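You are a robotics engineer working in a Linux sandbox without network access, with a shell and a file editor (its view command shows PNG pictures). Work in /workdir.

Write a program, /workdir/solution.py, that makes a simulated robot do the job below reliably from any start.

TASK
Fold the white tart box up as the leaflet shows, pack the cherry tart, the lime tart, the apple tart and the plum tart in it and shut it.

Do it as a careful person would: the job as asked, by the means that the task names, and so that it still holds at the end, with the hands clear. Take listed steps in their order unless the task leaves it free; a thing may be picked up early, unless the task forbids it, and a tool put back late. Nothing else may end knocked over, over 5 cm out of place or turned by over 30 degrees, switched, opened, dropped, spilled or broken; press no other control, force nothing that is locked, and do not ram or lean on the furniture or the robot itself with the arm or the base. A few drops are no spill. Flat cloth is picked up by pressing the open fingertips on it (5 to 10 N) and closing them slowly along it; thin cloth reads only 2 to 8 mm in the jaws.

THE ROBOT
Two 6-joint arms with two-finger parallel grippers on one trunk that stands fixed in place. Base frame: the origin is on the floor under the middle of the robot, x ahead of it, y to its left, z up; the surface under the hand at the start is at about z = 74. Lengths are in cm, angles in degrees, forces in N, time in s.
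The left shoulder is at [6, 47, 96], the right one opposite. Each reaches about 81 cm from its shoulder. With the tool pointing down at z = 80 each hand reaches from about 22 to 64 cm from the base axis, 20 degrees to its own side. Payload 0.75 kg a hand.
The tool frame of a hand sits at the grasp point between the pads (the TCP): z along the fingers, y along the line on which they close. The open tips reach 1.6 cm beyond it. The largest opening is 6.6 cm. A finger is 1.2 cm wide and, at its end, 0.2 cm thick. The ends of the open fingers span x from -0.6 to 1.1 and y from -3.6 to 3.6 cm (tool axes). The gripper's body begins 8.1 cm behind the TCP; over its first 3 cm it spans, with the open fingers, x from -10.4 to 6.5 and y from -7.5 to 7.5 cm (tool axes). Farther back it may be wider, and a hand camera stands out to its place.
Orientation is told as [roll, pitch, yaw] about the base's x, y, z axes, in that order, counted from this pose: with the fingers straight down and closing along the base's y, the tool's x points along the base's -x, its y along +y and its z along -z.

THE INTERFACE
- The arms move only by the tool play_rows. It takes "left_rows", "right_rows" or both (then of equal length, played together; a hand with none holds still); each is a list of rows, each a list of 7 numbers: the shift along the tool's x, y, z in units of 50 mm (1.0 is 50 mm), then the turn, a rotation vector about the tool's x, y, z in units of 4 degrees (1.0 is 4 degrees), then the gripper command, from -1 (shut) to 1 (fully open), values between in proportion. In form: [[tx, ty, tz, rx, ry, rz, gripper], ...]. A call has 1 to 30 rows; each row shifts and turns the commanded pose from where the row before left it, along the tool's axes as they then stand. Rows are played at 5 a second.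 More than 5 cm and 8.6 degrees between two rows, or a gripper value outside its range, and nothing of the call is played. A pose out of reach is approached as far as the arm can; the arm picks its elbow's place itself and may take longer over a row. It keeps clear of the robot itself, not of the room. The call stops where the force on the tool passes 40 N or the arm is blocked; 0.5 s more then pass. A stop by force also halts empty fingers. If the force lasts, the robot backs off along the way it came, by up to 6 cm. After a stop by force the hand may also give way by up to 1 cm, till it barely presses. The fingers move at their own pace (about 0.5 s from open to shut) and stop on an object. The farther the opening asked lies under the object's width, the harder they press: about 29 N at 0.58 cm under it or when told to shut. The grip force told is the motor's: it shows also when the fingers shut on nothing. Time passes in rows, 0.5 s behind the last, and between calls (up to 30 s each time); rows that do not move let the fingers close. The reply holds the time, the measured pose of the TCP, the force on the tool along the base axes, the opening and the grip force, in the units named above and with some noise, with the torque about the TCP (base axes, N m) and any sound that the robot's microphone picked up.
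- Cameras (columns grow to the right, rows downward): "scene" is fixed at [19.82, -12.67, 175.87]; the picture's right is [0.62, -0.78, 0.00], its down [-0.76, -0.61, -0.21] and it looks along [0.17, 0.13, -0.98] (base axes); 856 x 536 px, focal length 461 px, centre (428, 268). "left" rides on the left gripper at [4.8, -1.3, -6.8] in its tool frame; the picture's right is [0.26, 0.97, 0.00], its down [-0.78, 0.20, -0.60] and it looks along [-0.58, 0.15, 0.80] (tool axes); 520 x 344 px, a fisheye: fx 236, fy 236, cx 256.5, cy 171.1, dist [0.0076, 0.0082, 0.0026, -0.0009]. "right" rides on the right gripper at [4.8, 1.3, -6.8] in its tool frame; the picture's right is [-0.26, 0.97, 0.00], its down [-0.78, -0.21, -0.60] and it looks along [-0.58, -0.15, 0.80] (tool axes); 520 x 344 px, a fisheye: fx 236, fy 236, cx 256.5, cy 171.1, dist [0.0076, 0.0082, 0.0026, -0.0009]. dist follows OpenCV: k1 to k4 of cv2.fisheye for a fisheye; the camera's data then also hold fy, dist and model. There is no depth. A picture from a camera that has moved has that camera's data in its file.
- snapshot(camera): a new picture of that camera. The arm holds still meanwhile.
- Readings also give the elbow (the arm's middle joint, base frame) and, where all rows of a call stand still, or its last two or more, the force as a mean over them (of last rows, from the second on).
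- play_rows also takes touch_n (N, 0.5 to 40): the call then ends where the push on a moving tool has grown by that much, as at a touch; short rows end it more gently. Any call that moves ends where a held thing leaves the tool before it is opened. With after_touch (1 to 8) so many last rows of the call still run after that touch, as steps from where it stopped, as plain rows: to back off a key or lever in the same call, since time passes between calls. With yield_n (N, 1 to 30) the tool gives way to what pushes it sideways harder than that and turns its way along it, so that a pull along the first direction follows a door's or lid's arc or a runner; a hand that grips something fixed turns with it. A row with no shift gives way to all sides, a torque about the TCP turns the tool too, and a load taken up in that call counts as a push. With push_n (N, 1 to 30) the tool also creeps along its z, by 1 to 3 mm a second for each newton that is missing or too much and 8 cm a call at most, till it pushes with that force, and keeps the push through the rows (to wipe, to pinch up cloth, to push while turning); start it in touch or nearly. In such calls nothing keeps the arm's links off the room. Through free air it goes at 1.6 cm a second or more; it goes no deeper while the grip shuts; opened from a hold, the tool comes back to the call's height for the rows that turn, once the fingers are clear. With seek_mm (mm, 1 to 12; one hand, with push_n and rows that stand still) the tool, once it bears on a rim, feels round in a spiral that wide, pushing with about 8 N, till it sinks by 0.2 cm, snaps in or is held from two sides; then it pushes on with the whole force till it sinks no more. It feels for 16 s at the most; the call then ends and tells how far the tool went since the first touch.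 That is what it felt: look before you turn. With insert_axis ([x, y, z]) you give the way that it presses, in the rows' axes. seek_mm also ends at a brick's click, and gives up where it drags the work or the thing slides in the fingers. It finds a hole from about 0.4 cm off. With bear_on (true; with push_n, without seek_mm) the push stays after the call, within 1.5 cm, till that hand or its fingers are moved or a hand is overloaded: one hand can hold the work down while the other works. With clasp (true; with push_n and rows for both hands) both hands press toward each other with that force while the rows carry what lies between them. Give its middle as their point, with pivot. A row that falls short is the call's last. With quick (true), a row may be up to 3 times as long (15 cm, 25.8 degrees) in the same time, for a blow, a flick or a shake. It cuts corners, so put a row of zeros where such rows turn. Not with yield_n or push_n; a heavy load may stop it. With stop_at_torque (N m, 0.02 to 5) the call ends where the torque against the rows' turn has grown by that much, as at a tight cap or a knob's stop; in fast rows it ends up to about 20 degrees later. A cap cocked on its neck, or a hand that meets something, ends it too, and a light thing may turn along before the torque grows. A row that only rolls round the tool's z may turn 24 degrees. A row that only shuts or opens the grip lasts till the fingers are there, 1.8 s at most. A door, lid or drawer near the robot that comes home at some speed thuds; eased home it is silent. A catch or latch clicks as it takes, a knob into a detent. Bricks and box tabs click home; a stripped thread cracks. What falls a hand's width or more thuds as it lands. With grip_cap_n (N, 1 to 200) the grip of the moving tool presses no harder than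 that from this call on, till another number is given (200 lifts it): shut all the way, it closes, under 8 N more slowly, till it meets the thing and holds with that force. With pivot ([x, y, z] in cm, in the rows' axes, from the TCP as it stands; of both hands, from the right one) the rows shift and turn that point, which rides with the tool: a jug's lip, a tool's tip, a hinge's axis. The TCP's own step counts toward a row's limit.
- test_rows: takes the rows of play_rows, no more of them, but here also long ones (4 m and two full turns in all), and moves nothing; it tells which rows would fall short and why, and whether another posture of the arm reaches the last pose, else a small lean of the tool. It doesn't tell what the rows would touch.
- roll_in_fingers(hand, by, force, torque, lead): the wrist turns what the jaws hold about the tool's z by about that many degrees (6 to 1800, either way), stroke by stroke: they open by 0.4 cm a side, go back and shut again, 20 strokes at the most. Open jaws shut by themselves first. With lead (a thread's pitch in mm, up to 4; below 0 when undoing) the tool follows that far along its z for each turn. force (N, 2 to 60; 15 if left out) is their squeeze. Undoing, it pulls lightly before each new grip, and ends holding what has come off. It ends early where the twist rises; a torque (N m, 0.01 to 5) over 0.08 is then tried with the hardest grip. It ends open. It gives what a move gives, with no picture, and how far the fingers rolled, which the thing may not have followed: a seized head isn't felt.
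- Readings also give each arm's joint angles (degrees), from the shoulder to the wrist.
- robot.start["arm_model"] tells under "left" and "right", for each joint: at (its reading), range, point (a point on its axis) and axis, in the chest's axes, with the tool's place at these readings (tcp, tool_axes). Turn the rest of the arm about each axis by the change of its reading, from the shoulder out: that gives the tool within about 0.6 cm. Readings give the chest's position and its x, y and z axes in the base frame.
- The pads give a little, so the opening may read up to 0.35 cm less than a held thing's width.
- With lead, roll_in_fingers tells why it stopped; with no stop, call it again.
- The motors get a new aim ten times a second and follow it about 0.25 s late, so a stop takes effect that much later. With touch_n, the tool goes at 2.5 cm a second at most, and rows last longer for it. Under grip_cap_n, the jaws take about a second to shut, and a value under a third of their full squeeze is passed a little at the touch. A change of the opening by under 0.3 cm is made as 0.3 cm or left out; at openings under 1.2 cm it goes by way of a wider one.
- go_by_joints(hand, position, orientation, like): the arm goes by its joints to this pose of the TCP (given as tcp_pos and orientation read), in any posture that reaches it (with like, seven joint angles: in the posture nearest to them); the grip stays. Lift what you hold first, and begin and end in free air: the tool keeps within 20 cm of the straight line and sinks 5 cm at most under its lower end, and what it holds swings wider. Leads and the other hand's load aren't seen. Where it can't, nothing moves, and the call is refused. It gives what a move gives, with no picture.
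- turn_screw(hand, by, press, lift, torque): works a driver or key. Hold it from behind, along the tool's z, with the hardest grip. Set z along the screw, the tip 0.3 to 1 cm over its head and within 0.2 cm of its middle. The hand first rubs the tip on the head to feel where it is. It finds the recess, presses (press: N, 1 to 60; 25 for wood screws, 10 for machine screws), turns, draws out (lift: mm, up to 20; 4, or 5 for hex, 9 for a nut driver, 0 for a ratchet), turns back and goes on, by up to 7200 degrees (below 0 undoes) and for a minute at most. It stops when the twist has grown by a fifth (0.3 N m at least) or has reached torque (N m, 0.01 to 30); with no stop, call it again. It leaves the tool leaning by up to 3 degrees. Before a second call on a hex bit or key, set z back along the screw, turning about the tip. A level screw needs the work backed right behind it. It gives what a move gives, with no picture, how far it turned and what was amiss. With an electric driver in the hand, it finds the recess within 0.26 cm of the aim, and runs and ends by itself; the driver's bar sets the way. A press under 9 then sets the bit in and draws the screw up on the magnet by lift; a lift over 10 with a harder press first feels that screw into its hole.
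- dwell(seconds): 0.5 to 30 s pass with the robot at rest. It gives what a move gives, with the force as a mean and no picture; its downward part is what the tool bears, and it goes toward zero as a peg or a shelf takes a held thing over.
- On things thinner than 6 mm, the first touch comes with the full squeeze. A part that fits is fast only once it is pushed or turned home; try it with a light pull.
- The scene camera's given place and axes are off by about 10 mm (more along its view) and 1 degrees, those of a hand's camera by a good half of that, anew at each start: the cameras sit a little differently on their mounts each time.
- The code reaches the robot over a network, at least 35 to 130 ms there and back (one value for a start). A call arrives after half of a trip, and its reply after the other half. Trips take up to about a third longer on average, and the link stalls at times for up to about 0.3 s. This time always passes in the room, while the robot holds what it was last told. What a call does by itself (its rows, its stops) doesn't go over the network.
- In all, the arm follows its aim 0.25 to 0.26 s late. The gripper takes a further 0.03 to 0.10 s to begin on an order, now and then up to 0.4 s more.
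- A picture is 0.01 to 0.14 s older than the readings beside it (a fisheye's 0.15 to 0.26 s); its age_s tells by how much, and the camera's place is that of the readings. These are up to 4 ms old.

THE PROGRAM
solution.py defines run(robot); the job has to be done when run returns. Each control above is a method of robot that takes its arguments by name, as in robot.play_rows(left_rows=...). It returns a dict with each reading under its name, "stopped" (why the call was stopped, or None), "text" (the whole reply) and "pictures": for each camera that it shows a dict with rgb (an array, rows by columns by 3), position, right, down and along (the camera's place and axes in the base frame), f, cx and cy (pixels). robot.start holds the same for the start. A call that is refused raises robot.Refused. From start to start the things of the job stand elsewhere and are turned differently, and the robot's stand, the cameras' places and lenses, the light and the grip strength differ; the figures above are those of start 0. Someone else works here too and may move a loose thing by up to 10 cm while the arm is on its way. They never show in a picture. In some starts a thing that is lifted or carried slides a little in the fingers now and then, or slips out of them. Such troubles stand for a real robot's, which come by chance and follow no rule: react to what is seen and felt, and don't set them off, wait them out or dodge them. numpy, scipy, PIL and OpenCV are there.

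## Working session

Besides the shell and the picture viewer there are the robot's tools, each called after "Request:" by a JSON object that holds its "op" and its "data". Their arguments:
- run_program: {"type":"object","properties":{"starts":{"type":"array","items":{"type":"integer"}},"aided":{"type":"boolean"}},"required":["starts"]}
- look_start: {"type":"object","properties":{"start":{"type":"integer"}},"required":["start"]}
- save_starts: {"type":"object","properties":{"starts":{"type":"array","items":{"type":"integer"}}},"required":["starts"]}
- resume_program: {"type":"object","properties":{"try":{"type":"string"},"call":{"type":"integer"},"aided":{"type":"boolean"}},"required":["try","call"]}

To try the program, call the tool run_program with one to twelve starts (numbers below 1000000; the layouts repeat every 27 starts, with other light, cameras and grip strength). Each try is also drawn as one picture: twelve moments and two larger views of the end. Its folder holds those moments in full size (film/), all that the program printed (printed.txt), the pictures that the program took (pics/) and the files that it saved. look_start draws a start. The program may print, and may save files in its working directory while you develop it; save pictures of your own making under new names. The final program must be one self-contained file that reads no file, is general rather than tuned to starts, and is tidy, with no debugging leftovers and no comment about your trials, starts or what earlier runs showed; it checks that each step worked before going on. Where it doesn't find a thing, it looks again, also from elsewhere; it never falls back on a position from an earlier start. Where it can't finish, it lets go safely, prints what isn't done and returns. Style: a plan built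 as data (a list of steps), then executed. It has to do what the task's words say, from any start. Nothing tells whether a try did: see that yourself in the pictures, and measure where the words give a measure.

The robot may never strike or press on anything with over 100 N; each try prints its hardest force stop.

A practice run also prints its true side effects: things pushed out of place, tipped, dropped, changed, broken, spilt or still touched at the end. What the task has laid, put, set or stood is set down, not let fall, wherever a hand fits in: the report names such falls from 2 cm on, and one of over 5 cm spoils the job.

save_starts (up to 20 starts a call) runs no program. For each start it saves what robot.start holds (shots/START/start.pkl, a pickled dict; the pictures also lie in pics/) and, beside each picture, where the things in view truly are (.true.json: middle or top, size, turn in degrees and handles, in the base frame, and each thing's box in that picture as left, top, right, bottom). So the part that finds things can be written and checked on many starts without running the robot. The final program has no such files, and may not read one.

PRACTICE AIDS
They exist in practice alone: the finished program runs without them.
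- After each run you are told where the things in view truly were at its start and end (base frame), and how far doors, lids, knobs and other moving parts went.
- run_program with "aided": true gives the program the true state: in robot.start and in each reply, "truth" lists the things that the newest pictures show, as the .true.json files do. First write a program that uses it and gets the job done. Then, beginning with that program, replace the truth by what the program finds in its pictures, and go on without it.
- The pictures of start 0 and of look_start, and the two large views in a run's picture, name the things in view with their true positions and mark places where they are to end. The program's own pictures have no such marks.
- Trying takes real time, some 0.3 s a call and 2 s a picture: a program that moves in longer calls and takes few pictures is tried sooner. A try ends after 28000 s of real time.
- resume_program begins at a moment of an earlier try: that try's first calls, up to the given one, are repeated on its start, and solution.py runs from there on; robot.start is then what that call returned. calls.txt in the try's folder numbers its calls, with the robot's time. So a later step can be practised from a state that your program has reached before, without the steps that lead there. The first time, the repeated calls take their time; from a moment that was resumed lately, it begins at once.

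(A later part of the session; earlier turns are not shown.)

```bash
cd /workdir/src; cat c_see.py c_tart.py d_job.py
```

```text
from b_arm import *  # dev


# ---------------------------------------------------------------- seeing the box

class Stand:
    """The stand of the scene camera, which sits a little off its given place."""

    def __init__(self):
        self.errors = np.zeros(6)
        self.spread = np.diag(np.r_[[1.3] * 3, [1.2] * 3] ** 2)

    @staticmethod
    def camera_pose(camera, p, R, errors):
        return camera[0] + errors[:3], expm(np.radians(errors[3:])) @ camera[1]


class View(Camera):
    """A picture sorted into white card and brown wood, seen from where its carrier really holds the camera.

    `own` is what is left for this picture alone: a shift, a turn and the pixels by which white spills over.
    """

    OWN_DOUBT = np.r_[[0.06] * 3, [0.002] * 3, 0.5]

    def __init__(self, picture, carrier):
        super().__init__(picture)
        self.smooth = rgb = cv2.GaussianBlur(self.rgb.astype(np.float32), (0, 0), 0.7)
        red, self.blue = rgb[..., 0], np.ascontiguousarray(rgb[..., 2])
        ratio = (self.blue + 2) / (red + 2)
        plain = np.abs(rgb[..., 1] - (red + self.blue) / 2) < 0.12 * red + 6
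        self.card = np.clip((ratio - 0.55) / 0.15, 0, 1) * np.clip((self.blue - 45) / 25, 0, 1) * plain
        self.wood = np.clip((0.6 - ratio) / 0.12, 0, 1) * np.clip((red - 35) / 25, 0, 1)
        self.carrier = carrier
        self.read = (self.at, self.R), getattr(carrier, 'p', None), getattr(carrier, 'R', None)
        self.place(carrier.errors, np.zeros(7))
        nudged = [carrier.camera_pose(*self.read, carrier.errors + 0.01 * e) for e in np.eye(len(carrier.errors))]
        self.by_errors = np.array([np.r_[at - self.at, logm(R @ self.R.T)] for at, R in nudged]).T / 0.01

    def place(self, errors, own):
        at, R = self.carrier.camera_pose(*self.read, errors)
        self.own, self.at, self.R = own, at + own[:3], expm(own[3:6]) @ R

    def outline(self, box):
        """Points of the box at which white should end in this picture, their pixels, normals and panels."""
        frames = box.frames
        points, outward, owner = [], [], []
        for index, (name, slab) in enumerate(SLABS.items()):
            R, t = frames[name]
            face = CARD if (self.at - t) @ R[:, 2] > CARD / 2 else 0.0
            points.append((slab.points + face * Z) @ R.T + t)
            outward.append(np.c_[slab.outward @ R.T, np.cross(slab.outward, Z) @ R.T])
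            owner += [index] * len(slab.points)
        points, outward, owner = np.vstack(points), np.vstack(outward), np.array(owner)
        pixels = self.project(points)
        tangent = self.project(points + 0.05 * outward[:, 3:]) - pixels
        normals = tangent[:, ::-1] * [1, -1] / (np.linalg.norm(tangent, axis=1, keepdims=True) + 1e-9)
        away = self.project(points + 0.05 * outward[:, :3]) - pixels
        normals *= np.sign((normals * away).sum(axis=1, keepdims=True))
        keep = ((pixels > 4) & (pixels < np.array(self.blue.shape[::-1]) - 5)).all(axis=1)
        points, pixels, normals, owner = points[keep], pixels[keep], normals[keep], owner[keep]
        probes = self.rays(np.vstack([pixels + k * normals for k in (-0.05, -2, 0.5, 2)]))
        depth, white = (a.reshape(4, -1) for a in box.trace(self.at, probes))
        seen = np.abs(depth[0] - np.linalg.norm(points - self.at, axis=1)) < 0.5
        keep = seen & white[1] & ~white[2] & ~white[3]
        return points[keep], pixels[keep], normals[keep], owner[keep]

    def find_edges(self, pixels, normals, reach):
        """How many pixels out along each normal white gives way to brown, and how clearly."""
        steps = np.arange(-reach - 3, reach + 8)
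        lines = pixels[:, None] + steps[:, None] * normals[:, None]
        blue, card, wood = (sample(image, lines) for image in (self.blue, self.card, self.wood))
        n = 2 * reach + 1
        drop = blue[:, :-2] - blue[:, 2:]
        brown = np.max([wood[:, k:k + n] for k in range(4, 10)], axis=0)
        clear = np.clip(drop[:, 2:2 + n] / (blue[:, 1:1 + n] + 20), 0, 1) * card[:, 1:1 + n] * brown
        peak = (drop[:, 2:2 + n] >= drop[:, 1:1 + n]) & (drop[:, 2:2 + n] >= drop[:, 3:3 + n])
        best = (clear * peak * np.exp(-(steps[3:3 + n] / reach) ** 2)).argmax(axis=1)
        rows = np.arange(len(best))
        a, b, c = (drop[rows, best + k] for k in (1, 2, 3))
        offset = best - reach + np.clip((a - c) / (2 * (a - 2 * b + c) - 1e-6), -0.5, 0.5)
        return offset, (clear * peak)[rows, best] > 0.15


def fit(box, views, doubt, reaches=(30, 20, 14, 9, 6, 4, 3, 3), learn=False):
    """The box that lays its outline best on the pictures, and the share of that outline that was found.

    doubt: how far 'place' (cm), 'yaw' and each named crease (degrees) may be from what `box` says.
    With learn, a good fit also teaches the arms and the stand their errors.
    """
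    names = [name for name in CREASES if doubt.get(name)]
    moved = np.array([[name in carried_by(panel) for name in names] for panel in PANELS], float)
    carriers = list(dict.fromkeys(view.carrier for view in views))
    means = ([np.r_[box.x, box.y, box.yaw, [box.fold[name] for name in names]]]
             + [carrier.errors for carrier in carriers] + [np.zeros(7) for _ in views])
    spreads = ([np.diag(np.r_[doubt['place'], doubt['place'], doubt['yaw'], [doubt[name] for name in names]] ** 2.0)]
               + [carrier.spread for carrier in carriers] + [np.diag(View.OWN_DOUBT ** 2) for _ in views])
    ends = np.cumsum([len(mean) for mean in means])
    part = {key: slice(end - len(mean), end) for key, mean, end in zip(['box'] + carriers + views, means, ends)}
    start, firmness = np.concatenate(means), np.linalg.inv(block_diag(*spreads))
    state = start
    for reach in reaches:
        H, g = firmness.copy(), firmness @ (start - state)
        frames, found, expected = box.frames, 0, 0
        for view in views:
            view.place(state[part[view.carrier]], state[part[view]])
            points, pixels, normals, owner = view.outline(box)
            if len(points) < 5:
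                continue
            offset, clear = view.find_edges(pixels, normals, reach if view.fisheye else max(reach // 2, 3))
            offset -= view.own[6]
            slope = np.stack([((view.project(points + 0.01 * e) - pixels) * normals).sum(axis=1) / 0.01
                              for e in (X, Y, Z)], axis=1)
            J = np.zeros((len(points), len(state)))
            J[:, :2] = slope[:, :2]
            J[:, 2] = np.radians(np.cross(points - box.point(0, 0), slope)[:, 2])
            for j, name in enumerate(names):
                (R, t), (_, crease, way, _) = frames[name], PANELS[name]
                lever = points - (R @ [*crease, CARD / 2] + t)
                J[:, 3 + j] = np.radians(np.cross(lever @ R, slope @ R) @ np.cross([*way, 0], Z)) * moved[owner, j]
            by_camera = np.c_[-slope, -np.cross(points - view.at, slope)]
            J[:, part[view]] = np.c_[by_camera, np.ones(len(points))]
            J[:, part[view.carrier]] = by_camera @ view.by_errors
            scale = reach / 4 if view.fisheye else max(reach / 8, 0.6)
            weight = clear / (1 + (offset / scale) ** 2) / (2 * scale) ** 2
            H += J.T @ (J * weight[:, None])
            g += J.T @ (offset * weight)
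            bare = (sample(view.card + view.wood, [pixels - 3 * normals, pixels + 3 * normals]) > 0.5).all(axis=0)
            found += (bare & clear & (np.abs(offset) < 2)).sum()
            expected += bare.sum()
        state = state + np.linalg.solve(H, g)
        box = Box(*state[:3], box.fold | dict(zip(names, state[3:])))
    share, spread = found / max(expected, 40), np.linalg.inv(H)
    for view in views:
        view.place(state[part[view.carrier]], state[part[view]])
    if learn and share > 0.6:
        for carrier in carriers:
            carrier.errors, carrier.spread = state[part[carrier]], spread[part[carrier], part[carrier]]
    return box, share


def search(box, view, turns, within):
    """The place on the table, and the one of these yaws, at which the box's shape matches the picture best."""
    cell, half = 0.5, 36
    ticks = np.arange(-half, half + cell, cell)
    wide = np.arange(-half - within, half + within + cell, cell)

    def ground(steps):
        x, y = np.meshgrid(box.x + steps, box.y + steps, indexing='ij')
        return np.stack([x, y, np.full_like(x, TABLE)], axis=-1)

    seen = sample(view.card - view.wood, view.project(ground(wide)))
    rays = (ground(ticks) - view.at).reshape(-1, 3)
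    best = (-np.inf, box)
    for yaw in turns:
        turned = Box(box.x, box.y, yaw, box.fold)
        shape = turned.trace(view.at, rays)[1].reshape(len(ticks), -1).astype(np.float32)
        ring = cv2.dilate(shape, np.ones((9, 9))) - shape
        score = cv2.matchTemplate(seen, shape - ring, cv2.TM_CCORR)
        i, j = np.unravel_index(score.argmax(), score.shape)
        if score[i, j] > best[0]:
            best = score[i, j], Box(box.x - within + i * cell, box.y - within + j * cell, yaw, box.fold)
    return best[1]


def sweep(name, *span):
    """Folds of one crease to try."""
    return [{name: angle} for angle in range(*span)]


def scan(box, views, folds):
    """The box with the one of these folds that matches the pictures best."""
    moving = [panel for panel in PANELS if set(folds[0]) & set(carried_by(panel))]
    trials = [box.but(fold) for fold in folds]
    scores = np.zeros(len(trials))
    corners = np.vstack([SLABS[panel].points[::4] @ R.T + t for trial in trials[::3] + trials[-1:]
                         for panel, (R, t) in trial.frames.items() if panel in moving])
    for view in views:
        pixels = view.project(corners)
        low = np.maximum(pixels.min(axis=0) - 6, 0)
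        high = np.minimum(pixels.max(axis=0) + 6, np.array(view.blue.shape[::-1]) - 1)
        if (high - low).min() < 4:
            continue
        pitch = max(np.sqrt(np.prod(high - low) / 5000), 1)
        pixels = np.stack(np.meshgrid(*(np.arange(a, b, pitch) for a, b in zip(low, high))), axis=-1)
        ahead = view.on_level(pixels, TABLE)[..., 0]
        evidence = (sample(view.card, pixels) * ((ahead > 27) & (ahead < 62)) - sample(view.wood, pixels)).ravel()
        rays = view.rays(pixels).reshape(-1, 3)
        rest_depth, rest_white = box.trace(view.at, rays, [panel for panel in PANELS if panel not in moving])
        for k, trial in enumerate(trials):
            depth, white = trial.trace(view.at, rays, moving)
            scores[k] += evidence[np.where(depth < rest_depth, white, rest_white)].sum() * pitch ** 2
    return trials[scores.argmax()]
from c_see import *  # dev


# ---------------------------------------------------------------- seeing the tarts

TARTS = ('cherry', 'lime', 'apple', 'plum')
TART_RADIUS, TART_HEIGHT, FILLING = 2.65, 1.8, 1.6


def ramp(value, low, high):
    return np.clip((value - low) / (high - low), 0, 1)


class Ground:
    """A grid of places on the table, and maps over it."""

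    def __init__(self, low, high, cell):
        self.low, self.cell = np.array(low), cell
        self.places = np.stack(np.meshgrid(*(np.arange(a, b, cell) for a, b in zip(low, high)), indexing='ij'), axis=-1)

    def at(self, image, points):
        """A map's values at these points."""
        return sample(image, ((np.atleast_2d(points)[None, :, :2] - self.low) / self.cell)[..., ::-1])[0]

    def best(self, image):
        return self.places.reshape(-1, 2)[image.argmax()]

    def distance_to(self, mask):
        return self.cell * cv2.distanceTransform(np.uint8(~mask), cv2.DIST_L2, cv2.DIST_MASK_PRECISE)

    def off(self, point):
        return np.linalg.norm(self.places - point[:2], axis=-1)

    def under(self, boxes):
        """The places that any of these boxes covers."""
        mask = np.zeros(self.places.shape[:2], np.uint8)
        for box in boxes:
            for name, (R, t) in box.frames.items():
                corners = np.array(PANELS[name][3]) @ R[:2, :2].T + t[:2]
                cv2.fillConvexPoly(mask, np.int32(np.round((corners - self.low) / self.cell))[:, ::-1].copy(), 1)
        return mask > 0

    def mean(self, image, inner, outer):
        """The mean of a map over a ring about each place."""
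        steps = np.arange(-int(outer / self.cell) - 1, int(outer / self.cell) + 2) * self.cell
        radius = np.hypot(*np.meshgrid(steps, steps))
        ring = ((radius >= inner) & (radius <= outer)).astype(np.float32)
        return cv2.filter2D(image.astype(np.float32), -1, ring / ring.sum(), borderType=cv2.BORDER_CONSTANT)

    def looks(self, view, z):
        """How much each place at height z looks like each tart's filling, like bare 'table' and like 'card'."""
        pixels = view.project(np.dstack([self.places, np.full(self.places.shape[:2], TABLE + z)]))
        logs, wood = sample(np.log(view.smooth + 12), pixels), sample(view.wood, pixels)
        usual = np.median(np.log(view.smooth[view.wood >= min(view.wood.max(), 0.9)] + 12), axis=0)
        around = cv2.GaussianBlur(np.dstack([logs * wood[..., None], wood]), (0, 0), 4 / self.cell)
        light, green, blue = (logs - (around[..., :3] + 0.03 * usual) / (around[..., 3:] + 0.03)).transpose(2, 0, 1)
        green, blue = green - light, blue - light
        looks = {'cherry': ramp(-green, 0.1, 0.35) * ramp(blue + green / 2, 0.2, 0),
                 'plum': ramp(0.3 * blue - green, 0.2, 0.5) * ramp(blue + green / 2, 0.1, 0.3),
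                 'lime': ramp(green - blue / 3, 0.12, 0.28) * ramp(light, -0.7, -0.5),
                 'apple': (ramp(light + green, 0.1, 0.26) * ramp(blue, 0.85, 0.65) * ramp(green, 0.33, 0.26)
                           * ramp(green - blue / 5, -0.01, 0.04)),
                 'table': ramp(np.abs(green), 0.16, 0.08) * ramp(np.abs(blue), 0.35, 0.2) * ramp(np.abs(light), 0.5, 0.3),
                 'card': sample(view.card, pixels)}
        return {name: look * (logs.min(axis=-1) > 2) for name, look in looks.items()}

    def likeness(self, looks, name):
        """How well this tart would explain the picture at each place: 1 at best."""
        alone = ramp(self.mean(looks['table'] + looks['card'], 3.2, 4.4), 0.1, 0.5)
        return (self.mean(looks[name], 0, 2.0) - 2 * self.mean(looks[name], 3.2, 4.4)) * alone


TABLETOP = Ground((18, -52), (84, 52), 0.25)


def locate_tart(view, name, near):
    """The middle of a tart that a picture shows whole, not far from this place; None if it shows none."""
    ground = Ground(near[:2] - 16, near[:2] + 16, 0.125)
    looks = ground.looks(view, FILLING)
    likeness = ground.likeness(looks, name)
    if likeness.max() < 0.7:
        return None
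    middle = ground.best(likeness)
    for _ in range(4):
        weight = looks[name] * (ground.off(middle) < TART_RADIUS + 0.2)
        middle = (ground.places * weight[..., None]).sum(axis=(0, 1)) / weight.sum()
    return middle
from c_tart import *  # dev
log = print  # dev


# ---------------------------------------------------------------- looking and getting about

TIP_X, TIP_HALF, TIP_Z = 0.45, 0.5, 1.6
SIGN = {'left': 1, 'right': -1}
APART = 2.5    # the least gap between the hands


def facing(camera_heading, lean_heading=0.0, lean=0.0):
    """Tool axes with the hand's camera tipped toward one heading and the fingers leaning toward another."""
    return rot(heading(lean_heading - 90), lean) @ rot(Z, camera_heading) @ TOOL_DOWN


def fingertip(R, finger=0, width=0.0):
    """The lowest place of a finger's end (finger: +1 or -1 along the tool's y, 0 for between them)."""
    return np.array([TIP_X - TIP_HALF * np.clip(R[2, 0] / 0.05, -1, 1), finger * width / 2, TIP_Z])


def raised(pose, z):
    """The same pose with the TCP no lower than z."""
    return Pose(np.r_[pose.p[:2], max(pose.p[2], z)], pose.R, (0, 0, 0), pose.width)


class Stance:
    """A way to hold the hand, in the box's axes: where its camera looks, and where and how far its fingers lean."""

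    def __init__(self, box, look, toward=0.0, lean=0.0):
        self.box, self.R = box, facing(box.bearing(look), box.bearing(toward), lean)

    def at(self, u, v, z, width, finger=(0, 0, 0), push=(0, 0, 0), command=None, rows=1):
        """The end of the finger on the side `finger` (or the place between the two) is at (u, v, z)."""
        which = np.sign(np.round(self.R[:, 1] @ self.box.R @ finger, 3))
        return Pose(self.box.point(u, v, z), self.R, fingertip(self.R, which, width),
                    width if command is None else command, self.box.R @ push, rows)


class Job:
    """The robot, and what it knows of the box."""

    def __init__(self, robot):
        self.robot = robot
        self.arms = Arms(robot)
        self.stand = Stand()
        self.box = None
        self.bench = None
        self.tarts, self.packed, self.elbow_room = {}, [], None

    def hand(self, end):
        """The hand that is nearer to the box's front (end = 1) or to its lid (end = -1)."""
        return 'left' if end == self.box.flip else 'right'

    def view(self, camera):
        picture = self.robot.snapshot(camera=camera)['pictures'][camera]
        return View(picture, self.stand if camera == 'scene' else self.arms[camera])

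    def look(self, views, scans=()):
        """Bring the box up to date from new pictures. scans: lists of folds to try, for what may have moved far."""
        doubt = {name: 1.5 for name, angle in self.box.fold.items() if abs(angle) > 2} | {'place': 1.5, 'yaw': 3}
        doubt |= {name: 6 for folds in scans for name in folds[0]}
        box = self.box
        for reaches in ((24, 16, 10, 6), (10, 6, 4, 3, 3)):
            for folds in scans:
                box = scan(box, views, folds)
            box, share = fit(box, views, doubt, reaches)
        log('   SEE', np.array([box.x, box.y, box.yaw]), {k: round(float(v), 1) for k, v in box.fold.items() if abs(v) > .9}, round(share, 2))  # log
        self.box = box
        return share

    def room(self, side, way):
        """The least room that a hand has on its way, from the box and from the other hand."""
        other = self.arms[OTHER[side]]
        least = np.inf
        for p, R, width, *_ in way:
            middles, radii = hand_spheres(p, R, width)
            least = min(least, (self.box.distance(middles) - radii).min(),
                        hand_gap((p, R, width), (*other.want, other.width)) + 1 - APART, ease(side, p, R) + 2)
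        return least

    def way_to(self, side, pose):
        """Poses that take a hand to `pose` over whatever is in between."""
        arm = self.arms[side]
        here = Pose(*arm.want, (0, 0, 0))
        best = (-np.inf, None)
        for z in TABLE + np.array([8, 11, 14, 18, 22, 27]):
            up, over = raised(here, z), raised(pose, z)
            over.swing = True
            way = ([up] if here.p[2] < z - 0.5 else []) + [over]
            room = self.room(side, arm.route(way, 3, 10)[int(max(z - here.p[2], 0) / 3):])
            way += [pose] if pose.p[2] < z else []
            if room > best[0] + 0.3:
                best = room, way
            if room > 1.5:
                break
        return best[1]

    def travel(self, **poses):
        """Take hands to these poses: together, or one after the other where they would come too close."""
        pace = {'step': 4.5, 'turn': 8}
        for side in poses:
            self.arms[side].trim = np.zeros(3)
        ways = {side: self.way_to(side, pose) for side, pose in poses.items()}
        if len(ways) == 2:
            one, two = (self.arms[side].route(way, **pace) for side, way in ways.items())
            if min(hand_gap(one[min(i, len(one) - 1)][:3], two[min(i, len(two) - 1)][:3])
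                   for i in range(max(len(one), len(two)))) < APART:
                for side in sorted(ways, key=lambda side: -self.room(side, self.arms[side].route(ways[side], **pace))):
                    self.travel(**{side: poses[side]})
                return
        self.arms.go(ways, rest=2, **pace)

    def let_go(self):
        """Open both hands, lift them from wherever they are, and take up their commands anew."""
        for side, arm in self.arms.arm.items():
            for _ in range(3):
                here = Pose(*arm.want, (0, 0, 0), min(arm.opening + 1.2, WIDE), rows=2)
                back = Pose(here.p, here.R, (0, 0, 4), here.width)
                try:
                    self.arms.go({side: [here, back, raised(back, TABLE + 13)]}, step=1, rest=2)
                    self.arms.anchor(side)
                    break
                except (Stopped, self.robot.Refused):
                    arm.restart()

    def parked(self, side):
        """Out of the other hand's way, with the box in view."""
        point = np.array([27, 31 * SIGN[side], TABLE + 20])
        toward = self.box.point(0, 0) - point
        return Pose(point, facing(np.degrees(np.arctan2(toward[1], toward[0]))), width=WIDE)

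    def park(self, *sides):
        poses = {side: self.parked(side) for side in sides}
        poses = {side: pose for side, pose in poses.items() if np.linalg.norm(pose.p - self.arms[side].want[0]) > 2}
        if poses:
            self.travel(**poses)

    def survey(self, scans=()):
        """Look at the box from above both of its ends."""
        self.travel(**{self.hand(end): Stance(self.box, -90 * end, -90 * end, 10).at(-2, 11 * end, 13, WIDE)
                       for end in (1, -1)})
        return self.look([self.view(side) for side in SIGN], scans)


def attempt(job, step, *arguments):
    """Carry out a step; where it is stopped or fails, let go and take it up again from what is then seen."""
    for tries_left in (3, 2, 1, 0):
        try:
            return step(job, *arguments)
        except Failed as trouble:
            log('   RETRY', trouble)  # log
            job.let_go()
            if not tries_left or not isinstance(trouble, Stopped):
                raise


def find_box(job):
    """Find the flat blank, and learn from it where the hands and the cameras really are."""
    pictures = job.robot.start['pictures']
    views = [View(pictures['scene'], job.stand)] + [View(pictures[side], job.arms[side]) for side in SIGN]
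    doubt = {'place': 3, 'yaw': 6}
    job.box, _ = fit(search(Box(45, 2, 0), views[0], range(-90, 270, 6), 16), views[:1], doubt)
    middle = np.clip(job.box.point(0, -6)[1], -6, 6)
    for side in SIGN:
        job.arms.anchor(side)
    for x, y, z, camera, lean_heading, lean in ((33, 15, 11, -15, 0, 0), (44, 13, 9, -80, 0, 30),
                                                (37, 14, 9, -100, 180, 25), (48, 15, 11, -165, -45, 15)):
        job.travel(**{side: Pose([x, middle + y * sign, TABLE + z], facing(camera * sign, lean_heading * sign, lean))
                      for side, sign in SIGN.items()})
        views += [job.view(side) for side in SIGN]
    job.box, share = fit(job.box, views, doubt, (40, 30, 30, 20, 20, 14, 9, 6, 4, 3, 3), learn=True)
    log('   CAL', np.array([job.box.x, job.box.y, job.box.yaw]), round(share, 2), *(job.arms[h].errors.round(1) for h in SIGN))  # log


def review(job):
    """Look at the box afresh."""
    job.survey()
```

```bash
cd /workdir/src; cat e_ops.py f_roll.py g_pack.py
```

```text
from d_job import *  # dev


# ---------------------------------------------------------------- folding a panel that lies on the table

SPRING_KEEP, SPRING_BACK = 0.565, 13.0    # a crease keeps this share of what it is folded beyond so many degrees
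PINCH_FROM = 30
HARD = 20
LEVELS = (-2.3, -2.8, -2, -3.3, -1.5, -2.3, -3.8, -2, -2.8, -2.3)    # for each stroke, how the jaws start out tipped
LENGTH = {'side': 5.15, 'wing': 4.43, 'flap': 4.2, 'inner': 5.0}


def fold_for(rest):
    """How far a crease has to be folded to come to rest at this angle."""
    return rest / SPRING_KEEP + SPRING_BACK


class Crease:
    """Poses of a hand whose jaws close across a crease, with the inner finger on the panel that stays down."""

    def __init__(self, box, name, station, finger, lean=0):
        _, at, way, _ = PANELS[name]
        self.out = box.R @ [*way, 0]
        self.axis = np.cross(self.out, Z)
        self.origin = box.point(*np.where(way, at, station))
        self.level = tool(sin(lean) * self.axis - cos(lean) * Z, -finger * self.out)
        self.finger = finger

    def pose(self, inside, z, tilt, width, press=0.0, inward=0.0, command=None, share=0.0, rows=1):
        """The inner fingertip is `inside` the crease at height z, and the outer one is raised by `tilt` degrees."""
        R = rot(self.axis, tilt) @ self.level
        tip = fingertip(self.level, self.finger, width)
        point = self.origin - inside * self.out + z * Z
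        across = np.array([0, -self.finger * width * share, 0])
        return Pose(point + R @ across, R, tip + across, width if command is None else command,
                    -press * Z - inward * self.out, rows)


def stroke_moves(crease, length, angle, wanted, tilt, level):
    """One stroke that folds a panel from where it rests toward the angle wanted: a list of (poses, options).

    The inner finger pins the box down. The outer one takes the panel's edge along as the hand tips over,
    and, once the panel stands high enough not to slip off, draws it in.
    """
    span = length * cos(angle) + CARD / 2 * sin(angle)
    inside = min(WIDE - 0.6 - span, length + 0.2)
    height = length * sin(angle)
    press, under = 14, 0.8

    def width(tilt):
        return inside * cos(tilt) + np.sqrt(max(length ** 2 - (height + inside * sin(tilt)) ** 2, 0))

    def reached(tilt):
        return 90 + tilt + np.degrees(np.arcsin(min(inside * cos(tilt) / length, 1)))

    pinch = angle > PINCH_FROM and wanted > 130
    while not pinch and tilt > 5 and tilt + np.degrees(np.arcsin(min((height + inside * sin(tilt)) / length, 1))) > wanted:
        tilt -= 1
    start = [crease.pose(inside, height + 4, level, WIDE), crease.pose(inside, CARD + 0.4, level, WIDE, rows=2),
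             crease.pose(inside, CARD, level, WIDE, press, share=0.12, rows=3)]
    turn = [crease.pose(inside, CARD, level, inside + span, press, command=inside + span - under, share=0.12, rows=5)]
    turn += [crease.pose(inside, CARD, t, width(t), press, 2, width(t) - under) for t in tilt * np.array([0.22, 0.6, 1])]
    closed, draw = width(tilt), []
    if pinch:
        folded = min(wanted, reached(tilt))
        closed = min((inside * sin(folded) + CARD) / sin(folded - tilt), closed - under)
        draw = [crease.pose(inside, CARD, tilt, w, force, 2)
                for w, force in np.linspace((width(tilt) - under, 10), (closed, max(10, HARD * (folded > 135))), 6)]
        draw += [crease.pose(inside, CARD, tilt, closed, max(10, HARD * (folded > 135)), 2, closed - 0.4, rows=10 if folded > 135 else 2)]
    back = [crease.pose(inside, CARD, tilt, w, 5) for w in np.linspace(closed, WIDE, int((WIDE - closed) / 0.6) + 3)]
    back += [crease.pose(inside, 3, tilt * 0.7, WIDE), crease.pose(inside, 8, tilt * 0.3, WIDE)]
    return [(start, {}), (turn, {'grip_cap_n': 9 if pinch else 12}), (draw, {'grip_cap_n': 30}), (back, {})]


def crease_panel(job, name, rest, peak, end, station):
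    """Fold a panel up from the table, stroke by stroke, until it stays at the angle `rest`."""
    side, length = job.hand(end), LENGTH[name.strip('+-')]

    walls = [other for other in standing(job.box) if name not in carried_by(other)]

    def merit(finger, lean=0, tilt=40, insides=(1, 4)):
        crease = Crease(job.box, name, station, finger, lean)
        least = 1.5
        for pose in [crease.pose(insides[0], CARD, 0, WIDE), crease.pose(insides[0], CARD, tilt, 5),
                     crease.pose(insides[1], CARD, tilt, 1.5)]:
            middles, radii = hand_spheres(pose.p, pose.R, pose.width)
            room = (job.box.distance(middles, walls) - radii).min() + 0.7
            least = min(least, ease(side, pose.p, pose.R), room)
        facing_box = np.sign(crease.level[:, 0] @ (crease.origin - job.box.point(0, -5)))
        return least + 0.3 * facing_box - abs(lean) / 20 + tilt / 12

    finger, angle = max((1, -1), key=merit), job.box.fold[name]
    ears = [other for other in CREASES if PANELS[other][0] == name and 'ear' in other]
    job.park(OTHER[side])
    for level in LEVELS + (None,):
        outside, far_inside, over = (Crease(job.box, name, station, finger).pose(inside, 10.5, 0, WIDE) for inside in (-2, 15, 9))
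        views = []
        for pose in (outside if ease(side, outside.p, outside.R) > 0.3 else far_inside, over):
            job.travel(**{side: pose})
            views.append(job.view(side))
        job.look(views + [job.view(OTHER[side])],
                 [sweep(name, 0, 108, 3)] + [sweep(ear, -40, 9, 8) for ear in ears if angle > PINCH_FROM])
        peak += 3 * (angle > PINCH_FROM + 25)
        angle = job.box.fold[name]
        if angle > rest:
            return
        if level is None:
            raise Failed(f'the {name} would not fold')
        inside = min(WIDE - 0.6 - length * cos(angle), length)
        choices = [(lean, tilt) for lean in (-18, -9, 0, 9, 18) for tilt in (32, 36, 40, 44)] if angle > PINCH_FROM else [
            (0, tilt) for tilt in ((44,) if name == 'inner' else (32, 36, 40, 44))]
        lean, tilt = max(choices, key=lambda choice: merit(finger, *choice, (inside, inside)))
        log('   stroke', finger, lean, tilt)  # log
        for poses, options in stroke_moves(Crease(job.box, name, station, finger, lean), length, angle, peak, tilt, level):
            if poses:
                job.arms.go({side: poses}, **options)
            if poses and options.get('grip_cap_n') == 30: job.view(OTHER[side])  # log


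# ---------------------------------------------------------------- moving and holding the box

def drag_box(job):
    """Slide the blank under the fingertips to where both hands reach all of it."""
    bench = job.bench
    spots, press, friction = {1: 11, -1: -19}, 8, 0.45
    for slack in (1, 1, 1.5, 2.5):
        box = job.box
        if np.hypot(box.x - bench.x, box.y - bench.y) < slack and abs(box.yaw - bench.yaw) < 3 * slack:
            return

        def pressing(end, share, z, down=0.0, along=0.0):
            moved, spot = box.toward(bench, 1.07 * share), (-3, spots[end])
            way = moved.R.T @ unit(bench.point(*spot) - box.point(*spot))
            return Stance(moved, -90 * end).at(*spot, z, 3, push=along * way - down * Z, rows=2)

        job.travel(**{job.hand(end): pressing(end, 0, 2) for end in spots})
        job.arms.go({job.hand(end): [pressing(end, 0, CARD + 0.3), pressing(end, 0, CARD, press)]
                     + [pressing(end, share, CARD, press, friction * press) for share in np.linspace(0, 1, 6)]
                     + [pressing(end, 1, CARD, press, friction * press), pressing(end, 1, CARD, press),
                        pressing(end, 1, CARD + 0.5), pressing(end, 1, 11)] for end in spots}, rest=2)
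        job.box = box.toward(bench, 1)
        job.look([job.view(side) for side in SIGN])
    raise Failed('the blank would not slide into reach')


def hold(job, end, v=5.0, lean=25, press=13):
    """Pin the box's floor down with the hand from that end."""
    stance, side = Stance(job.box, 0, -90 * end, lean), job.hand(end)

    def at(z, down=0.0):
        return stance.at(0, v * end, z, 1, (0, end, 0), -down * Z, rows=2)

    job.travel(**{side: at(2)})
    job.arms.go({side: [at(CARD + 0.3), at(CARD, press)]})


def fold_ear(job, end, sign):
    """Sweep an ear round with one fingertip, low down, and pinch it onto its side wall so that it stays in."""
    name = f"{'front' if end > 0 else 'back'} ear{'+' if sign > 0 else '-'}"
    side = job.hand(end)
    mirror = np.array([sign, end, 1])
    wall = 8.15 + 5 * cos(job.box.fold['side' + name[-1]])

    def finger(u, v, z, lean, width=WIDE, push=(0, 0, 0), **more):
        stance = Stance(job.box, 90 * end, -90 * end, lean)
        return stance.at(*mirror * [u, v, z], width, (-sign, 0, 0), mirror * push, **more)

    bent = max(-job.box.fold[name], 0)
    start = wall + 2.4 + 5.9 * sin(bent), 7.8 + 4.5 * cos(bent)
    job.travel(**{side: finger(*start, 8, 40, 0.6)})
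    job.arms.go({side: [finger(*start, 1.4, 40, 0.6), finger(8.2, 12.3, 1.4, 40, 1.5), finger(5.3, 11.0, 1.9, 40),
                        finger(4.2, 9.3, 2.3, 33), finger(4.0, 7.2, 2.3, 25, 6, (0, -1, 0)),
                        finger(4.6, 5.0, 2.2, 20, 5.2, (0, -1, 0))]}, step=1.5)
    job.view(job.hand(-end))  # log
    job.arms.go({side: [finger(5.5, 3.9, 2.0, 18, 4.1), finger(6.4, 3.4, 1.8, 18, 3), finger(7.2, 3.2, 1.8, 18, 2),
                        finger(7.8, 3.2, 1.8, 18, 1.2), finger(7.8, 3.2, 1.8, 18, 1.2, command=0.3, rows=3)]}, grip_cap_n=16)
    job.view(job.hand(-end))  # log
    job.arms.go({side: [finger(6.4, 3.2, 1.8, 18, 2.1, rows=2), finger(4.8, 3.6, 2.2, 18, 3.6, rows=2), finger(3.6, 5, 2.8, 18, 4.7, rows=2),
                        finger(1.8, 6, 3.3, 18, 6.4, rows=3), finger(1.8, 6, 3.3, 18, 6.4), finger(2.2, 6.5, 5, 18), finger(2.5, 7, 10, 10)]}, step=2, rest=2)


def fold_ears(job, end):
    """Turn in both ears at one end of the box."""
    names = {sign: f"{'front' if end > 0 else 'back'} ear{'+' if sign > 0 else '-'}" for sign in (1, -1)}
    for _ in range(3):
        job.survey([sweep(name, -48, 116, 4) for name in names.values()])
        todo = [sign for sign, name in names.items() if job.box.fold[name] < 60]
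        if not todo:
            return
        job.park(job.hand(end))
        hold(job, -end)
        for sign in todo:
            fold_ear(job, end, sign)
    raise Failed('the ears would not stay in')
from e_ops import *  # dev


# ---------------------------------------------------------------- the front wall

LATCHED = {'front': 90, 'rim': 90, 'inner': 90}


def roll_front(job):
    """Push the front wall up, roll the inner wall down over the ears, and press its tabs home with the other hand."""
    side, other = job.hand(1), job.hand(-1)
    station = 3.4

    def inner_finger(v, z, lean, width, push=(0, 0, 0), **more):
        return Stance(job.box, 0, -90, lean).at(station, v, z, width, (0, -1, 0), push, **more)

    def lifting(angle, width, force=2.5, radius=8.7):
        return inner_finger(8.15 + radius * cos(angle), 0.15 + radius * sin(angle), np.interp(angle, (12, 40), (40, 45)), width,
                            (0, -force * sin(angle), force * cos(angle)))

    def rolling(v, z, lean, push, outside=8.45):
        return inner_finger(v, z, lean, (outside - v) / cos(lean), push)

    job.park(side)
    hold(job, -1, 5.5, 30)
    job.travel(**{side: inner_finger(22, 6, 40, 0.1)})
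    job.arms.go({side: [inner_finger(20.3, 2.4, 40, 0.1), inner_finger(19.1, 0.9, 40, 0.1), inner_finger(17.6, 0.9, 40, 0.1), lifting(12, 0.1), lifting(25, 0.1)]}, step=1.2, grip_cap_n=200)
    job.view(other)  # log
    job.arms.go({side: [lifting(40, 2), lifting(55, 4), lifting(70, 5), lifting(85, 5), lifting(100, 5)]}, step=1.2)
    job.view(other)  # log
    job.arms.go({side: [rolling(5.2, 8.1, 43, (0, -2, -3), 8.9), rolling(4.4, 6.8, 35, (0, -1, -4), 8.6), rolling(4.1, 5.4, 22, (0, 0, -4), 8.5)]}, step=1)
    job.view(other)  # log
    job.arms.go({side: [rolling(4.4, 3.6, 10, (0, 1, -4)), rolling(5.2, 2.5, 3, (0, 1, -5)), rolling(6, 2, 0, (0, 0, -5))]}, step=0.7)
    job.view(other)  # log
    for _ in range(5):
        job.arms.go({side: [inner_finger(7.3, 1.3, 0, 1.0, (0, 0, -6), command=0, rows=8)]})
        job.view(other)  # log
        if job.arms[side].opening < 1.1:
            break
        width = job.arms[side].opening + 0.6
        job.arms.go({side: [inner_finger(8.3 - width, 2, 0, width, rows=3)]})
    else:
        raise Failed('the inner wall would not go down over the ears')

    presser = Stance(job.box, 120, 30, 35)
    job.arms.go({side: [inner_finger(7.3, 1.5, 0, 1.0, (0, 0, -2), command=0.9, rows=3)],
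                 other: [raised(Pose(*job.arms[other].want, (0, 0, 0)), TABLE + 8), presser.at(-5, -5, 9, 0),
                         presser.at(-6.5, 3, 9, 0), presser.at(-5.5, 7.6, 8, 0)]}, rest=2)
    clicks = job.arms.clicks
    for force in (10, 18, 24, 29):
        job.arms.go({other: [presser.at(-5.5, 7.6, 5.6, 0, push=-force * Z, rows=4)]}, step=1, rest=1)
        job.view(other)  # log
        if job.arms.clicks >= clicks + 2:
            break
    job.arms.go({other: [presser.at(-5.5, 7.6, 5.8, 0, rows=2), presser.at(-6, 6, 9, 0), presser.at(-5, -4, 12, 0)],
                 side: [inner_finger(6.5, 1.8, 0, 2.7, rows=5), inner_finger(6.5, 9, 0, 2.7)]}, step=2, rest=2)
    job.box = job.box.but(LATCHED)


# ---------------------------------------------------------------- the lid

TUCK = 112


def shut_lid(job):
    """Swing the lid over while the other hand pins the box, then tuck the flap in and press the lid home."""
    front, back = job.hand(1), job.hand(-1)
    flap = job.box.fold['flap']

    def pusher(v, z, lean, width, push=(0, 0, 0), **more):
        return Stance(job.box, 0, 90, lean).at(-1.5, v, z, width, (0, 1, 0), push, **more)

    def lifting(radius, angle, along=0.0, inward=0.0, lean=45, width=0.1):
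        push = 0, along * sin(angle) + inward * cos(angle), along * cos(angle) - inward * sin(angle)
        return pusher(-8.15 - radius * cos(angle), 0.15 + radius * sin(angle), lean, width, push)

    def closing(angle):
        push = 0, 1.5 * cos(angle), -1.5 * sin(angle)
        return pusher(-8.3 + 6.1 * sin(angle), 5.35 + 6.1 * cos(angle), min(93 - angle, 60), 6.4, push)

    def pinning(v, z, down=0.0):
        return Stance(job.box, 0, -90, 55).at(1.5, v, z, 0.1, push=-down * Z, rows=2)

    def tucking(angle, fold, press=1.0, inward=0.0, above=0.0):
        def on_lid(s, out):
            return np.array([-8.15 + s * sin(angle) - out * cos(angle), 5.25 + s * cos(angle) + out * sin(angle) + above])
        upper = on_lid(np.interp(fold, (70, 110), (14.3, 13.5)), CARD / 2)
        lower = on_lid(15.25 + 2.3 * cos(fold) + CARD / 2 * sin(fold), CARD / 2 * cos(fold) - 2.3 * sin(fold))
        across = lower - upper
        lean = np.degrees(np.arctan2(-across[1], across[0]))
        return Stance(job.box, 0, -90, lean).at(1.5, *lower, np.linalg.norm(across), (0, 1, 0), (0, -inward, -press))

    def on_wing(angle, width, out=0.0):
        radius, depth = 14.6, 1.7 + out
        return Stance(job.box, 90, 90, 44 - angle).at(-7.65, -8.15 - radius * cos(angle) + depth * sin(angle),
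                                                      0.15 + radius * sin(angle) + depth * cos(angle), width)

    job.travel(**{front: pinning(6.8, 8), back: on_wing(0, 3, 5)})
    job.arms.go({front: [pinning(6.8, 5.6), pinning(6.8, 5.2, 14)], back: [on_wing(0, 3)]}, step=2, rest=1)
    job.arms.go({back: [on_wing(0, 0)] * 5 + [on_wing(angle, 0) for angle in range(5, 71, 5)]}, grip_cap_n=14)
    job.view(front)  # log
    job.arms.go({back: [on_wing(angle, 0) for angle in range(63, 27, -7)] + [on_wing(28, 2.5)] * 3 + [on_wing(28, 2.5, 4)]})
    job.view(front)  # log
    job.box = job.box.but({'back': 22})
    job.travel(**{back: lifting(24, 16)})
    job.arms.go({back: [lifting(22.5, 3.5), lifting(17.3, 4.5)] + [lifting(17.3, angle, 1) for angle in (15, 27, 39)]
                 + [lifting(17, 52, 1.5, 0, 48, 3), lifting(15, 65, 2, 0, 52, 6.4), lifting(13, 78, 2, 0, 56, 6.4)]
                 + [closing(angle) for angle in (0, 15, 30)]}, step=1.5)
    job.view(front)  # log
    job.arms.go({back: [closing(angle) for angle in (38, 46)]}, step=1)
    job.view(front)  # log
    job.arms.go({back: [closing(angle) for angle in (54, 61)]}, step=1)
    job.view(front)  # log
    job.arms.go({front: [pinning(6.8, 5.9), pinning(12, 7.5), pinning(13, 13), tucking(66, flap, 0, above=4.5)]}, step=2, rest=2)
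    job.view(front)  # log
    job.arms.go({front: [tucking(64, flap, 0, above=1), tucking(66, flap)]}, step=1)
    job.view(back)  # log
    job.arms.go({front: [tucking(66, fold, 1, 1.5) for fold in np.linspace(flap, TUCK, 5)[1:]]}, step=0.5)
    job.arms.settle(front, tucking(69, TUCK, 1, 1.5), within=0.25, step=0.5)
    job.view(back)  # log
    job.arms.go({front: [tucking(73, TUCK, 1, 1.5), tucking(79, TUCK - 4, 1, 1.5)], back: [closing(66), closing(72)]}, step=0.5)
    job.view(back)  # log
    job.arms.go({back: [closing(79)]}, step=0.5)
    job.view(back)  # log
    tucked = tucking(79, TUCK - 4)
    job.arms.go({front: [Pose(tucked.p, tucked.R, (0, 0, 2)), Pose(tucked.p, tucked.R, (0, 0, 6))]}, step=1)
    job.view(front)  # log
    job.arms.go({back: [closing(85), closing(90), closing(90)]}, step=0.3)
    job.view(front)  # log

    def pressing(z, down=0.0):
        return Stance(job.box, 0, -90, 28).at(1.5, 6.0, z, 0.1, push=-down * Z, rows=3)

    job.arms.go({front: [pressing(9.5), pressing(6.5), pressing(5.2, 4)]}, step=1)
    job.view(back)  # log
    job.arms.go({front: [pressing(5.6), pressing(12)], back: [pusher(-2.5, 6.5, 3, 6.4), pusher(-4, 12, 10, 6.4)]}, step=2, rest=2)
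    job.view(back)  # log
    job.box = job.box.but({'back': 90, 'lid': 90, 'flap': 90})
from f_roll import *  # dev


# ---------------------------------------------------------------- the tarts

SLOTS = [(u, v) for u in (3.3, -3.3) for v in (3.0, -3.4)]
GRIP_AT = 0.6    # the fingertips' height over the table as they take a tart
GENTLE = 4.0    # N
LOOSE = 6.2    # the opening that lets a tart go
KEEP_OFF = 5.0    # from a tart's middle to the blank
LOW, HIGH = 2.4, 6.8    # how far a tart is lifted to pass over another, and over a wall


def scout(job):
    """Look over the table for the tarts, for its near edge and for whatever else stands on it."""
    votes = {name: 0 for name in TARTS if name not in job.packed}
    free = TABLETOP.under([job.box])
    bare = np.zeros_like(free)
    for count, (x, y, camera) in enumerate(((36, 27, -20), (48, 22, 25), (33, 16, -70), (46, 30, -45), (30, 22, 40))):
        job.travel(**{side: Pose([x, y * sign, TABLE + 19], facing(camera * sign), width=WIDE)
                      for side, sign in SIGN.items()})
        for view in map(job.view, ('scene', *SIGN)):
            looks = TABLETOP.looks(view, FILLING)
            for name in votes:
                votes[name] += ramp(TABLETOP.likeness(looks, name), 0.5, 0.9)
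            if view.fisheye:
                bare |= TABLETOP.mean(TABLETOP.looks(view, 0)['table'], 0, 0.8) > 0.6
        missing = [name for name in votes if votes[name].max() < 1.5]
        if count >= 2 and not missing:
            break
    else:
        raise Failed(f'the {missing[0]} tart is not to be seen')
    for name in votes:
        job.tarts[name] = TABLETOP.best(cv2.GaussianBlur(votes[name], (0, 0), 2))
        free |= TABLETOP.off(job.tarts[name]) < TART_RADIUS + 1.5
    free = TABLETOP.mean(free | bare, 0, 1.5) > 0.5
    job.elbow_room = TABLETOP.distance_to(~free)
    if job.bench is None:
        ahead = np.abs(TABLETOP.places[0, :, 1]) < 30
        edge = np.percentile(TABLETOP.places[bare[:, ahead].argmax(axis=0), 0, 0], 30)
        job.bench = Box(np.clip(edge + 9, 39.5, 41), 2.5 * job.box.flip, 180 * round(job.box.yaw / 180))
        log('   EDGE', edge)  # log
    log('   TARTS', job.tarts, {name: round(float(v.max()), 1) for name, v in votes.items()})  # log
    cv2.imwrite(f'room{job.robot.n}.png', np.uint8(np.clip(job.elbow_room * 30, 0, 255))[::-1, ::-1])  # log


class Grasp:
    """A hand round a tart, with its fingers leaning the way that its camera looks."""

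    def __init__(self, side, look, lean):
        self.side, self.look, self.lean, self.R = side, look, lean, facing(look, look, lean)

    def at(self, place, lift=0.0, width=WIDE, back=0.0, rows=1):
        rim = TART_HEIGHT - 0.5
        tip = 0.35, 0, TIP_Z - (rim - GRIP_AT) / cos(self.lean) + TIP_HALF * sin(self.lean)
        return Pose(np.r_[place, TABLE + rim + lift] - back * self.R[:, 2], self.R, tip, width, rows=rows)

    def merit(self, job, name, place):
        """How well the hand fits round the tart at this place: below zero it does not."""
        pose = self.at(place)
        least = min(0.9, *(ease(self.side, pose.p + lift * Z, pose.R) - 0.5 for lift in (0, HIGH)))
        if least < -1:
            return least
        middles, radii = hand_spheres(pose.p, pose.R, LOOSE)
        least = min(least, (job.box.distance(middles, standing(job.box)) - radii).min() + 0.8,
                    *((np.linalg.norm(middles[:6, :2] - job.tarts[other], axis=1) - radii[:6]).min() - TART_RADIUS
                      for other in job.tarts if other != name))
        low = ramp(middles[:, 2] - radii - TABLE, 13, 3)
        crowded = (np.maximum(radii + 1 - TABLETOP.at(job.elbow_room, middles), 0) * low).sum()
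        twist = np.abs(joints_for(self.side, pose.p, pose.R)) @ [0, 0, 0, 2, 0, 1]
        return least - max(least, 0) * np.tanh(crowded / 14 + twist / 400)


class Move:
    """The best way for one hand to take a tart and to set it down at one of some goals."""

    def __init__(self, job, name, goals):
        def best(side, lean, place):
            toward = place - SHOULDER[side][:2]
            ahead = job.box.yaw + 15 * round((np.degrees(np.arctan2(toward[1], toward[0])) - job.box.yaw) / 15)
            grasps = [Grasp(side, ahead + turn, lean) for turn in range(-90, 91, 15)]
            return max(((grasp.merit(job, name, place), grasp) for grasp in grasps), key=lambda option: option[0])

        self.name, self.start, highest = name, job.tarts[name], -np.inf
        for side in SIGN:
            for lean in range(0, 41, 5):
                taking, grasp = best(side, lean, self.start)
                for goal in goals if taking > highest else ():
                    setting, ending = best(side, lean, goal)
                    rank = (min(taking, setting) + (taking + setting) / 4 - lean / 80
                            - np.linalg.norm(goal - SHOULDER[side][:2]) / 25 + 2)
                    if rank > highest:
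                        highest, self.merit = rank, min(taking, setting)
                        self.grasp, self.ending, self.goal = grasp, ending, goal


def approach(job, name, choose):
    """Bring a hand over a tart, and see that it is still there. choose: gives the move from what is known."""
    for _ in range(6):
        move = choose(job, name)
        side = move.grasp.side
        job.park(OTHER[side])
        job.travel(**{side: move.grasp.at(move.start, back=7)})
        seen = locate_tart(job.view(side), name, move.start)
        log('   TART', name, side, 'lean', move.grasp.lean, 'looks', round(move.grasp.look), round(move.ending.look), 'merit', round(move.merit, 2), move.start, seen, '->', move.goal)  # log
        if seen is None:
            scout(job)
            continue
        job.tarts[name] = seen
        if np.linalg.norm(seen - move.start) < 1.2:
            move.start = seen
            return move
    raise Failed(f'the {name} tart is not where it was seen')


def carry(job, move):
    """Take a tart with a light grip, carry it low, set it down, and see that it is there."""
    name, grasp, start, ending, goal = move.name, move.grasp, move.start, move.ending, move.goal
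    side, arm = grasp.side, job.arms[grasp.side]
    floors = [CARD * (job.box.distance(np.r_[place, TABLE][None])[0] < 0.5) for place in (start, goal)]
    job.arms.settle(side, grasp.at(start, back=2.2), step=2)
    job.view(side)  # log
    job.arms.go({side: [grasp.at(start)]}, step=0.8, rest=1)
    job.arms.go({side: [grasp.at(start, width=0, rows=8)]}, grip_cap_n=GENTLE)
    if not 4.4 < arm.opening < 5.8:
        raise Stopped(f'the {name} tart is not in the jaws')
    line = np.linspace(start, goal, 25)
    walled = job.box.distance(np.c_[line, np.full(25, TABLE + 3)], standing(job.box)) < 7
    rise = line[max(walled.argmax() - 1, 0)] if walled.any() else goal
    top = HIGH if walled.any() else LOW
    rise, turned = (start, grasp) if floors[0] and walled[0] else (rise, ending)
    try:
        job.arms.go({side: [grasp.at(start, LOW, 0, rows=3), turned.at(rise, LOW, 0), turned.at(rise, top, 0),
                            ending.at(goal, top, 0)]}, step=2, turn=6, folding=False)
        job.arms.settle(side, ending.at(goal, LOW, 0), step=1.2, folding=False)
        job.arms.go({side: [ending.at(goal, floors[1] - floors[0] - 0.1, 0)]}, step=0.6, rest=1, folding=False)
    finally:
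        p, R = arm.true_pose()
        job.tarts[name] = (p + R @ ending.at(goal).tip)[:2]
    job.arms.go({side: [ending.at(goal, floors[1] - floors[0], LOOSE, rows=4)]})
    job.arms.go({side: [ending.at(goal, 0, LOOSE, 2.2), ending.at(goal, 3, LOOSE, 4), ending.at(goal, 3, WIDE, 6)]}, step=1.5, rest=2, grip_cap_n=200)
    seen = locate_tart(job.view(side), name, goal)
    log('   SET', name, goal, seen)  # log
    if seen is None or np.linalg.norm(seen - goal) > 1.2:
        raise Stopped(f'the {name} tart is not where it was set down')
    job.tarts[name] = seen


def lane(job):
    """How far each place on the table is from the box, on its way to the bench and there."""
    return TABLETOP.distance_to(TABLETOP.under(job.box.toward(job.bench, share) for share in np.linspace(0, 1.07, 9)))


def aside(job, name):
    """The move of a tart to a free place out of the box's way and in easy reach."""
    reach = np.min([TABLETOP.off(shoulder) for shoulder in SHOULDER.values()], axis=0)
    room = np.min([job.elbow_room - 4, lane(job) - KEEP_OFF, (61 - reach) / 2, (reach - 30) / 2,
                   41 - np.abs(TABLETOP.places[..., 1])]
                  + [TABLETOP.off(place) - 8 for other, place in job.tarts.items() if other != name], axis=0)
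    goal = TABLETOP.best(np.minimum(room, 1.2) - TABLETOP.off(job.tarts[name]) / 40)
    log('   ASIDE', name, goal, round(float(TABLETOP.at(room.astype(np.float32), goal)[0]), 1))  # log
    return Move(job, name, [goal])


def into_box(job, name):
    """The move of a tart to a free corner of the box; for one that is too far off for that, to a nearer place."""
    goals = [job.box.point(*slot)[:2] for slot in SLOTS]
    move = Move(job, name, [goal for goal in goals if all(np.linalg.norm(goal - job.tarts[other]) > 3 for other in job.packed)])
    return move if move.merit > 0.1 else aside(job, name)


def make_room(job):
    """Set aside the tarts that the blank or the fingers round it would meet."""
    for name in TARTS:
        if TABLETOP.at(lane(job), job.tarts[name])[0] < KEEP_OFF - 0.3:
            carry(job, approach(job, name, aside))


def pack(job, name):
    """Put a tart in the box."""
    for _ in range(3):
        carry(job, approach(job, name, into_box))
        if np.linalg.norm(job.tarts[name] - job.box.point(0, 0)[:2]) < 7:
            job.packed.append(name)
            return
    raise Failed(f'no way was found to set the {name} tart in the box')
```

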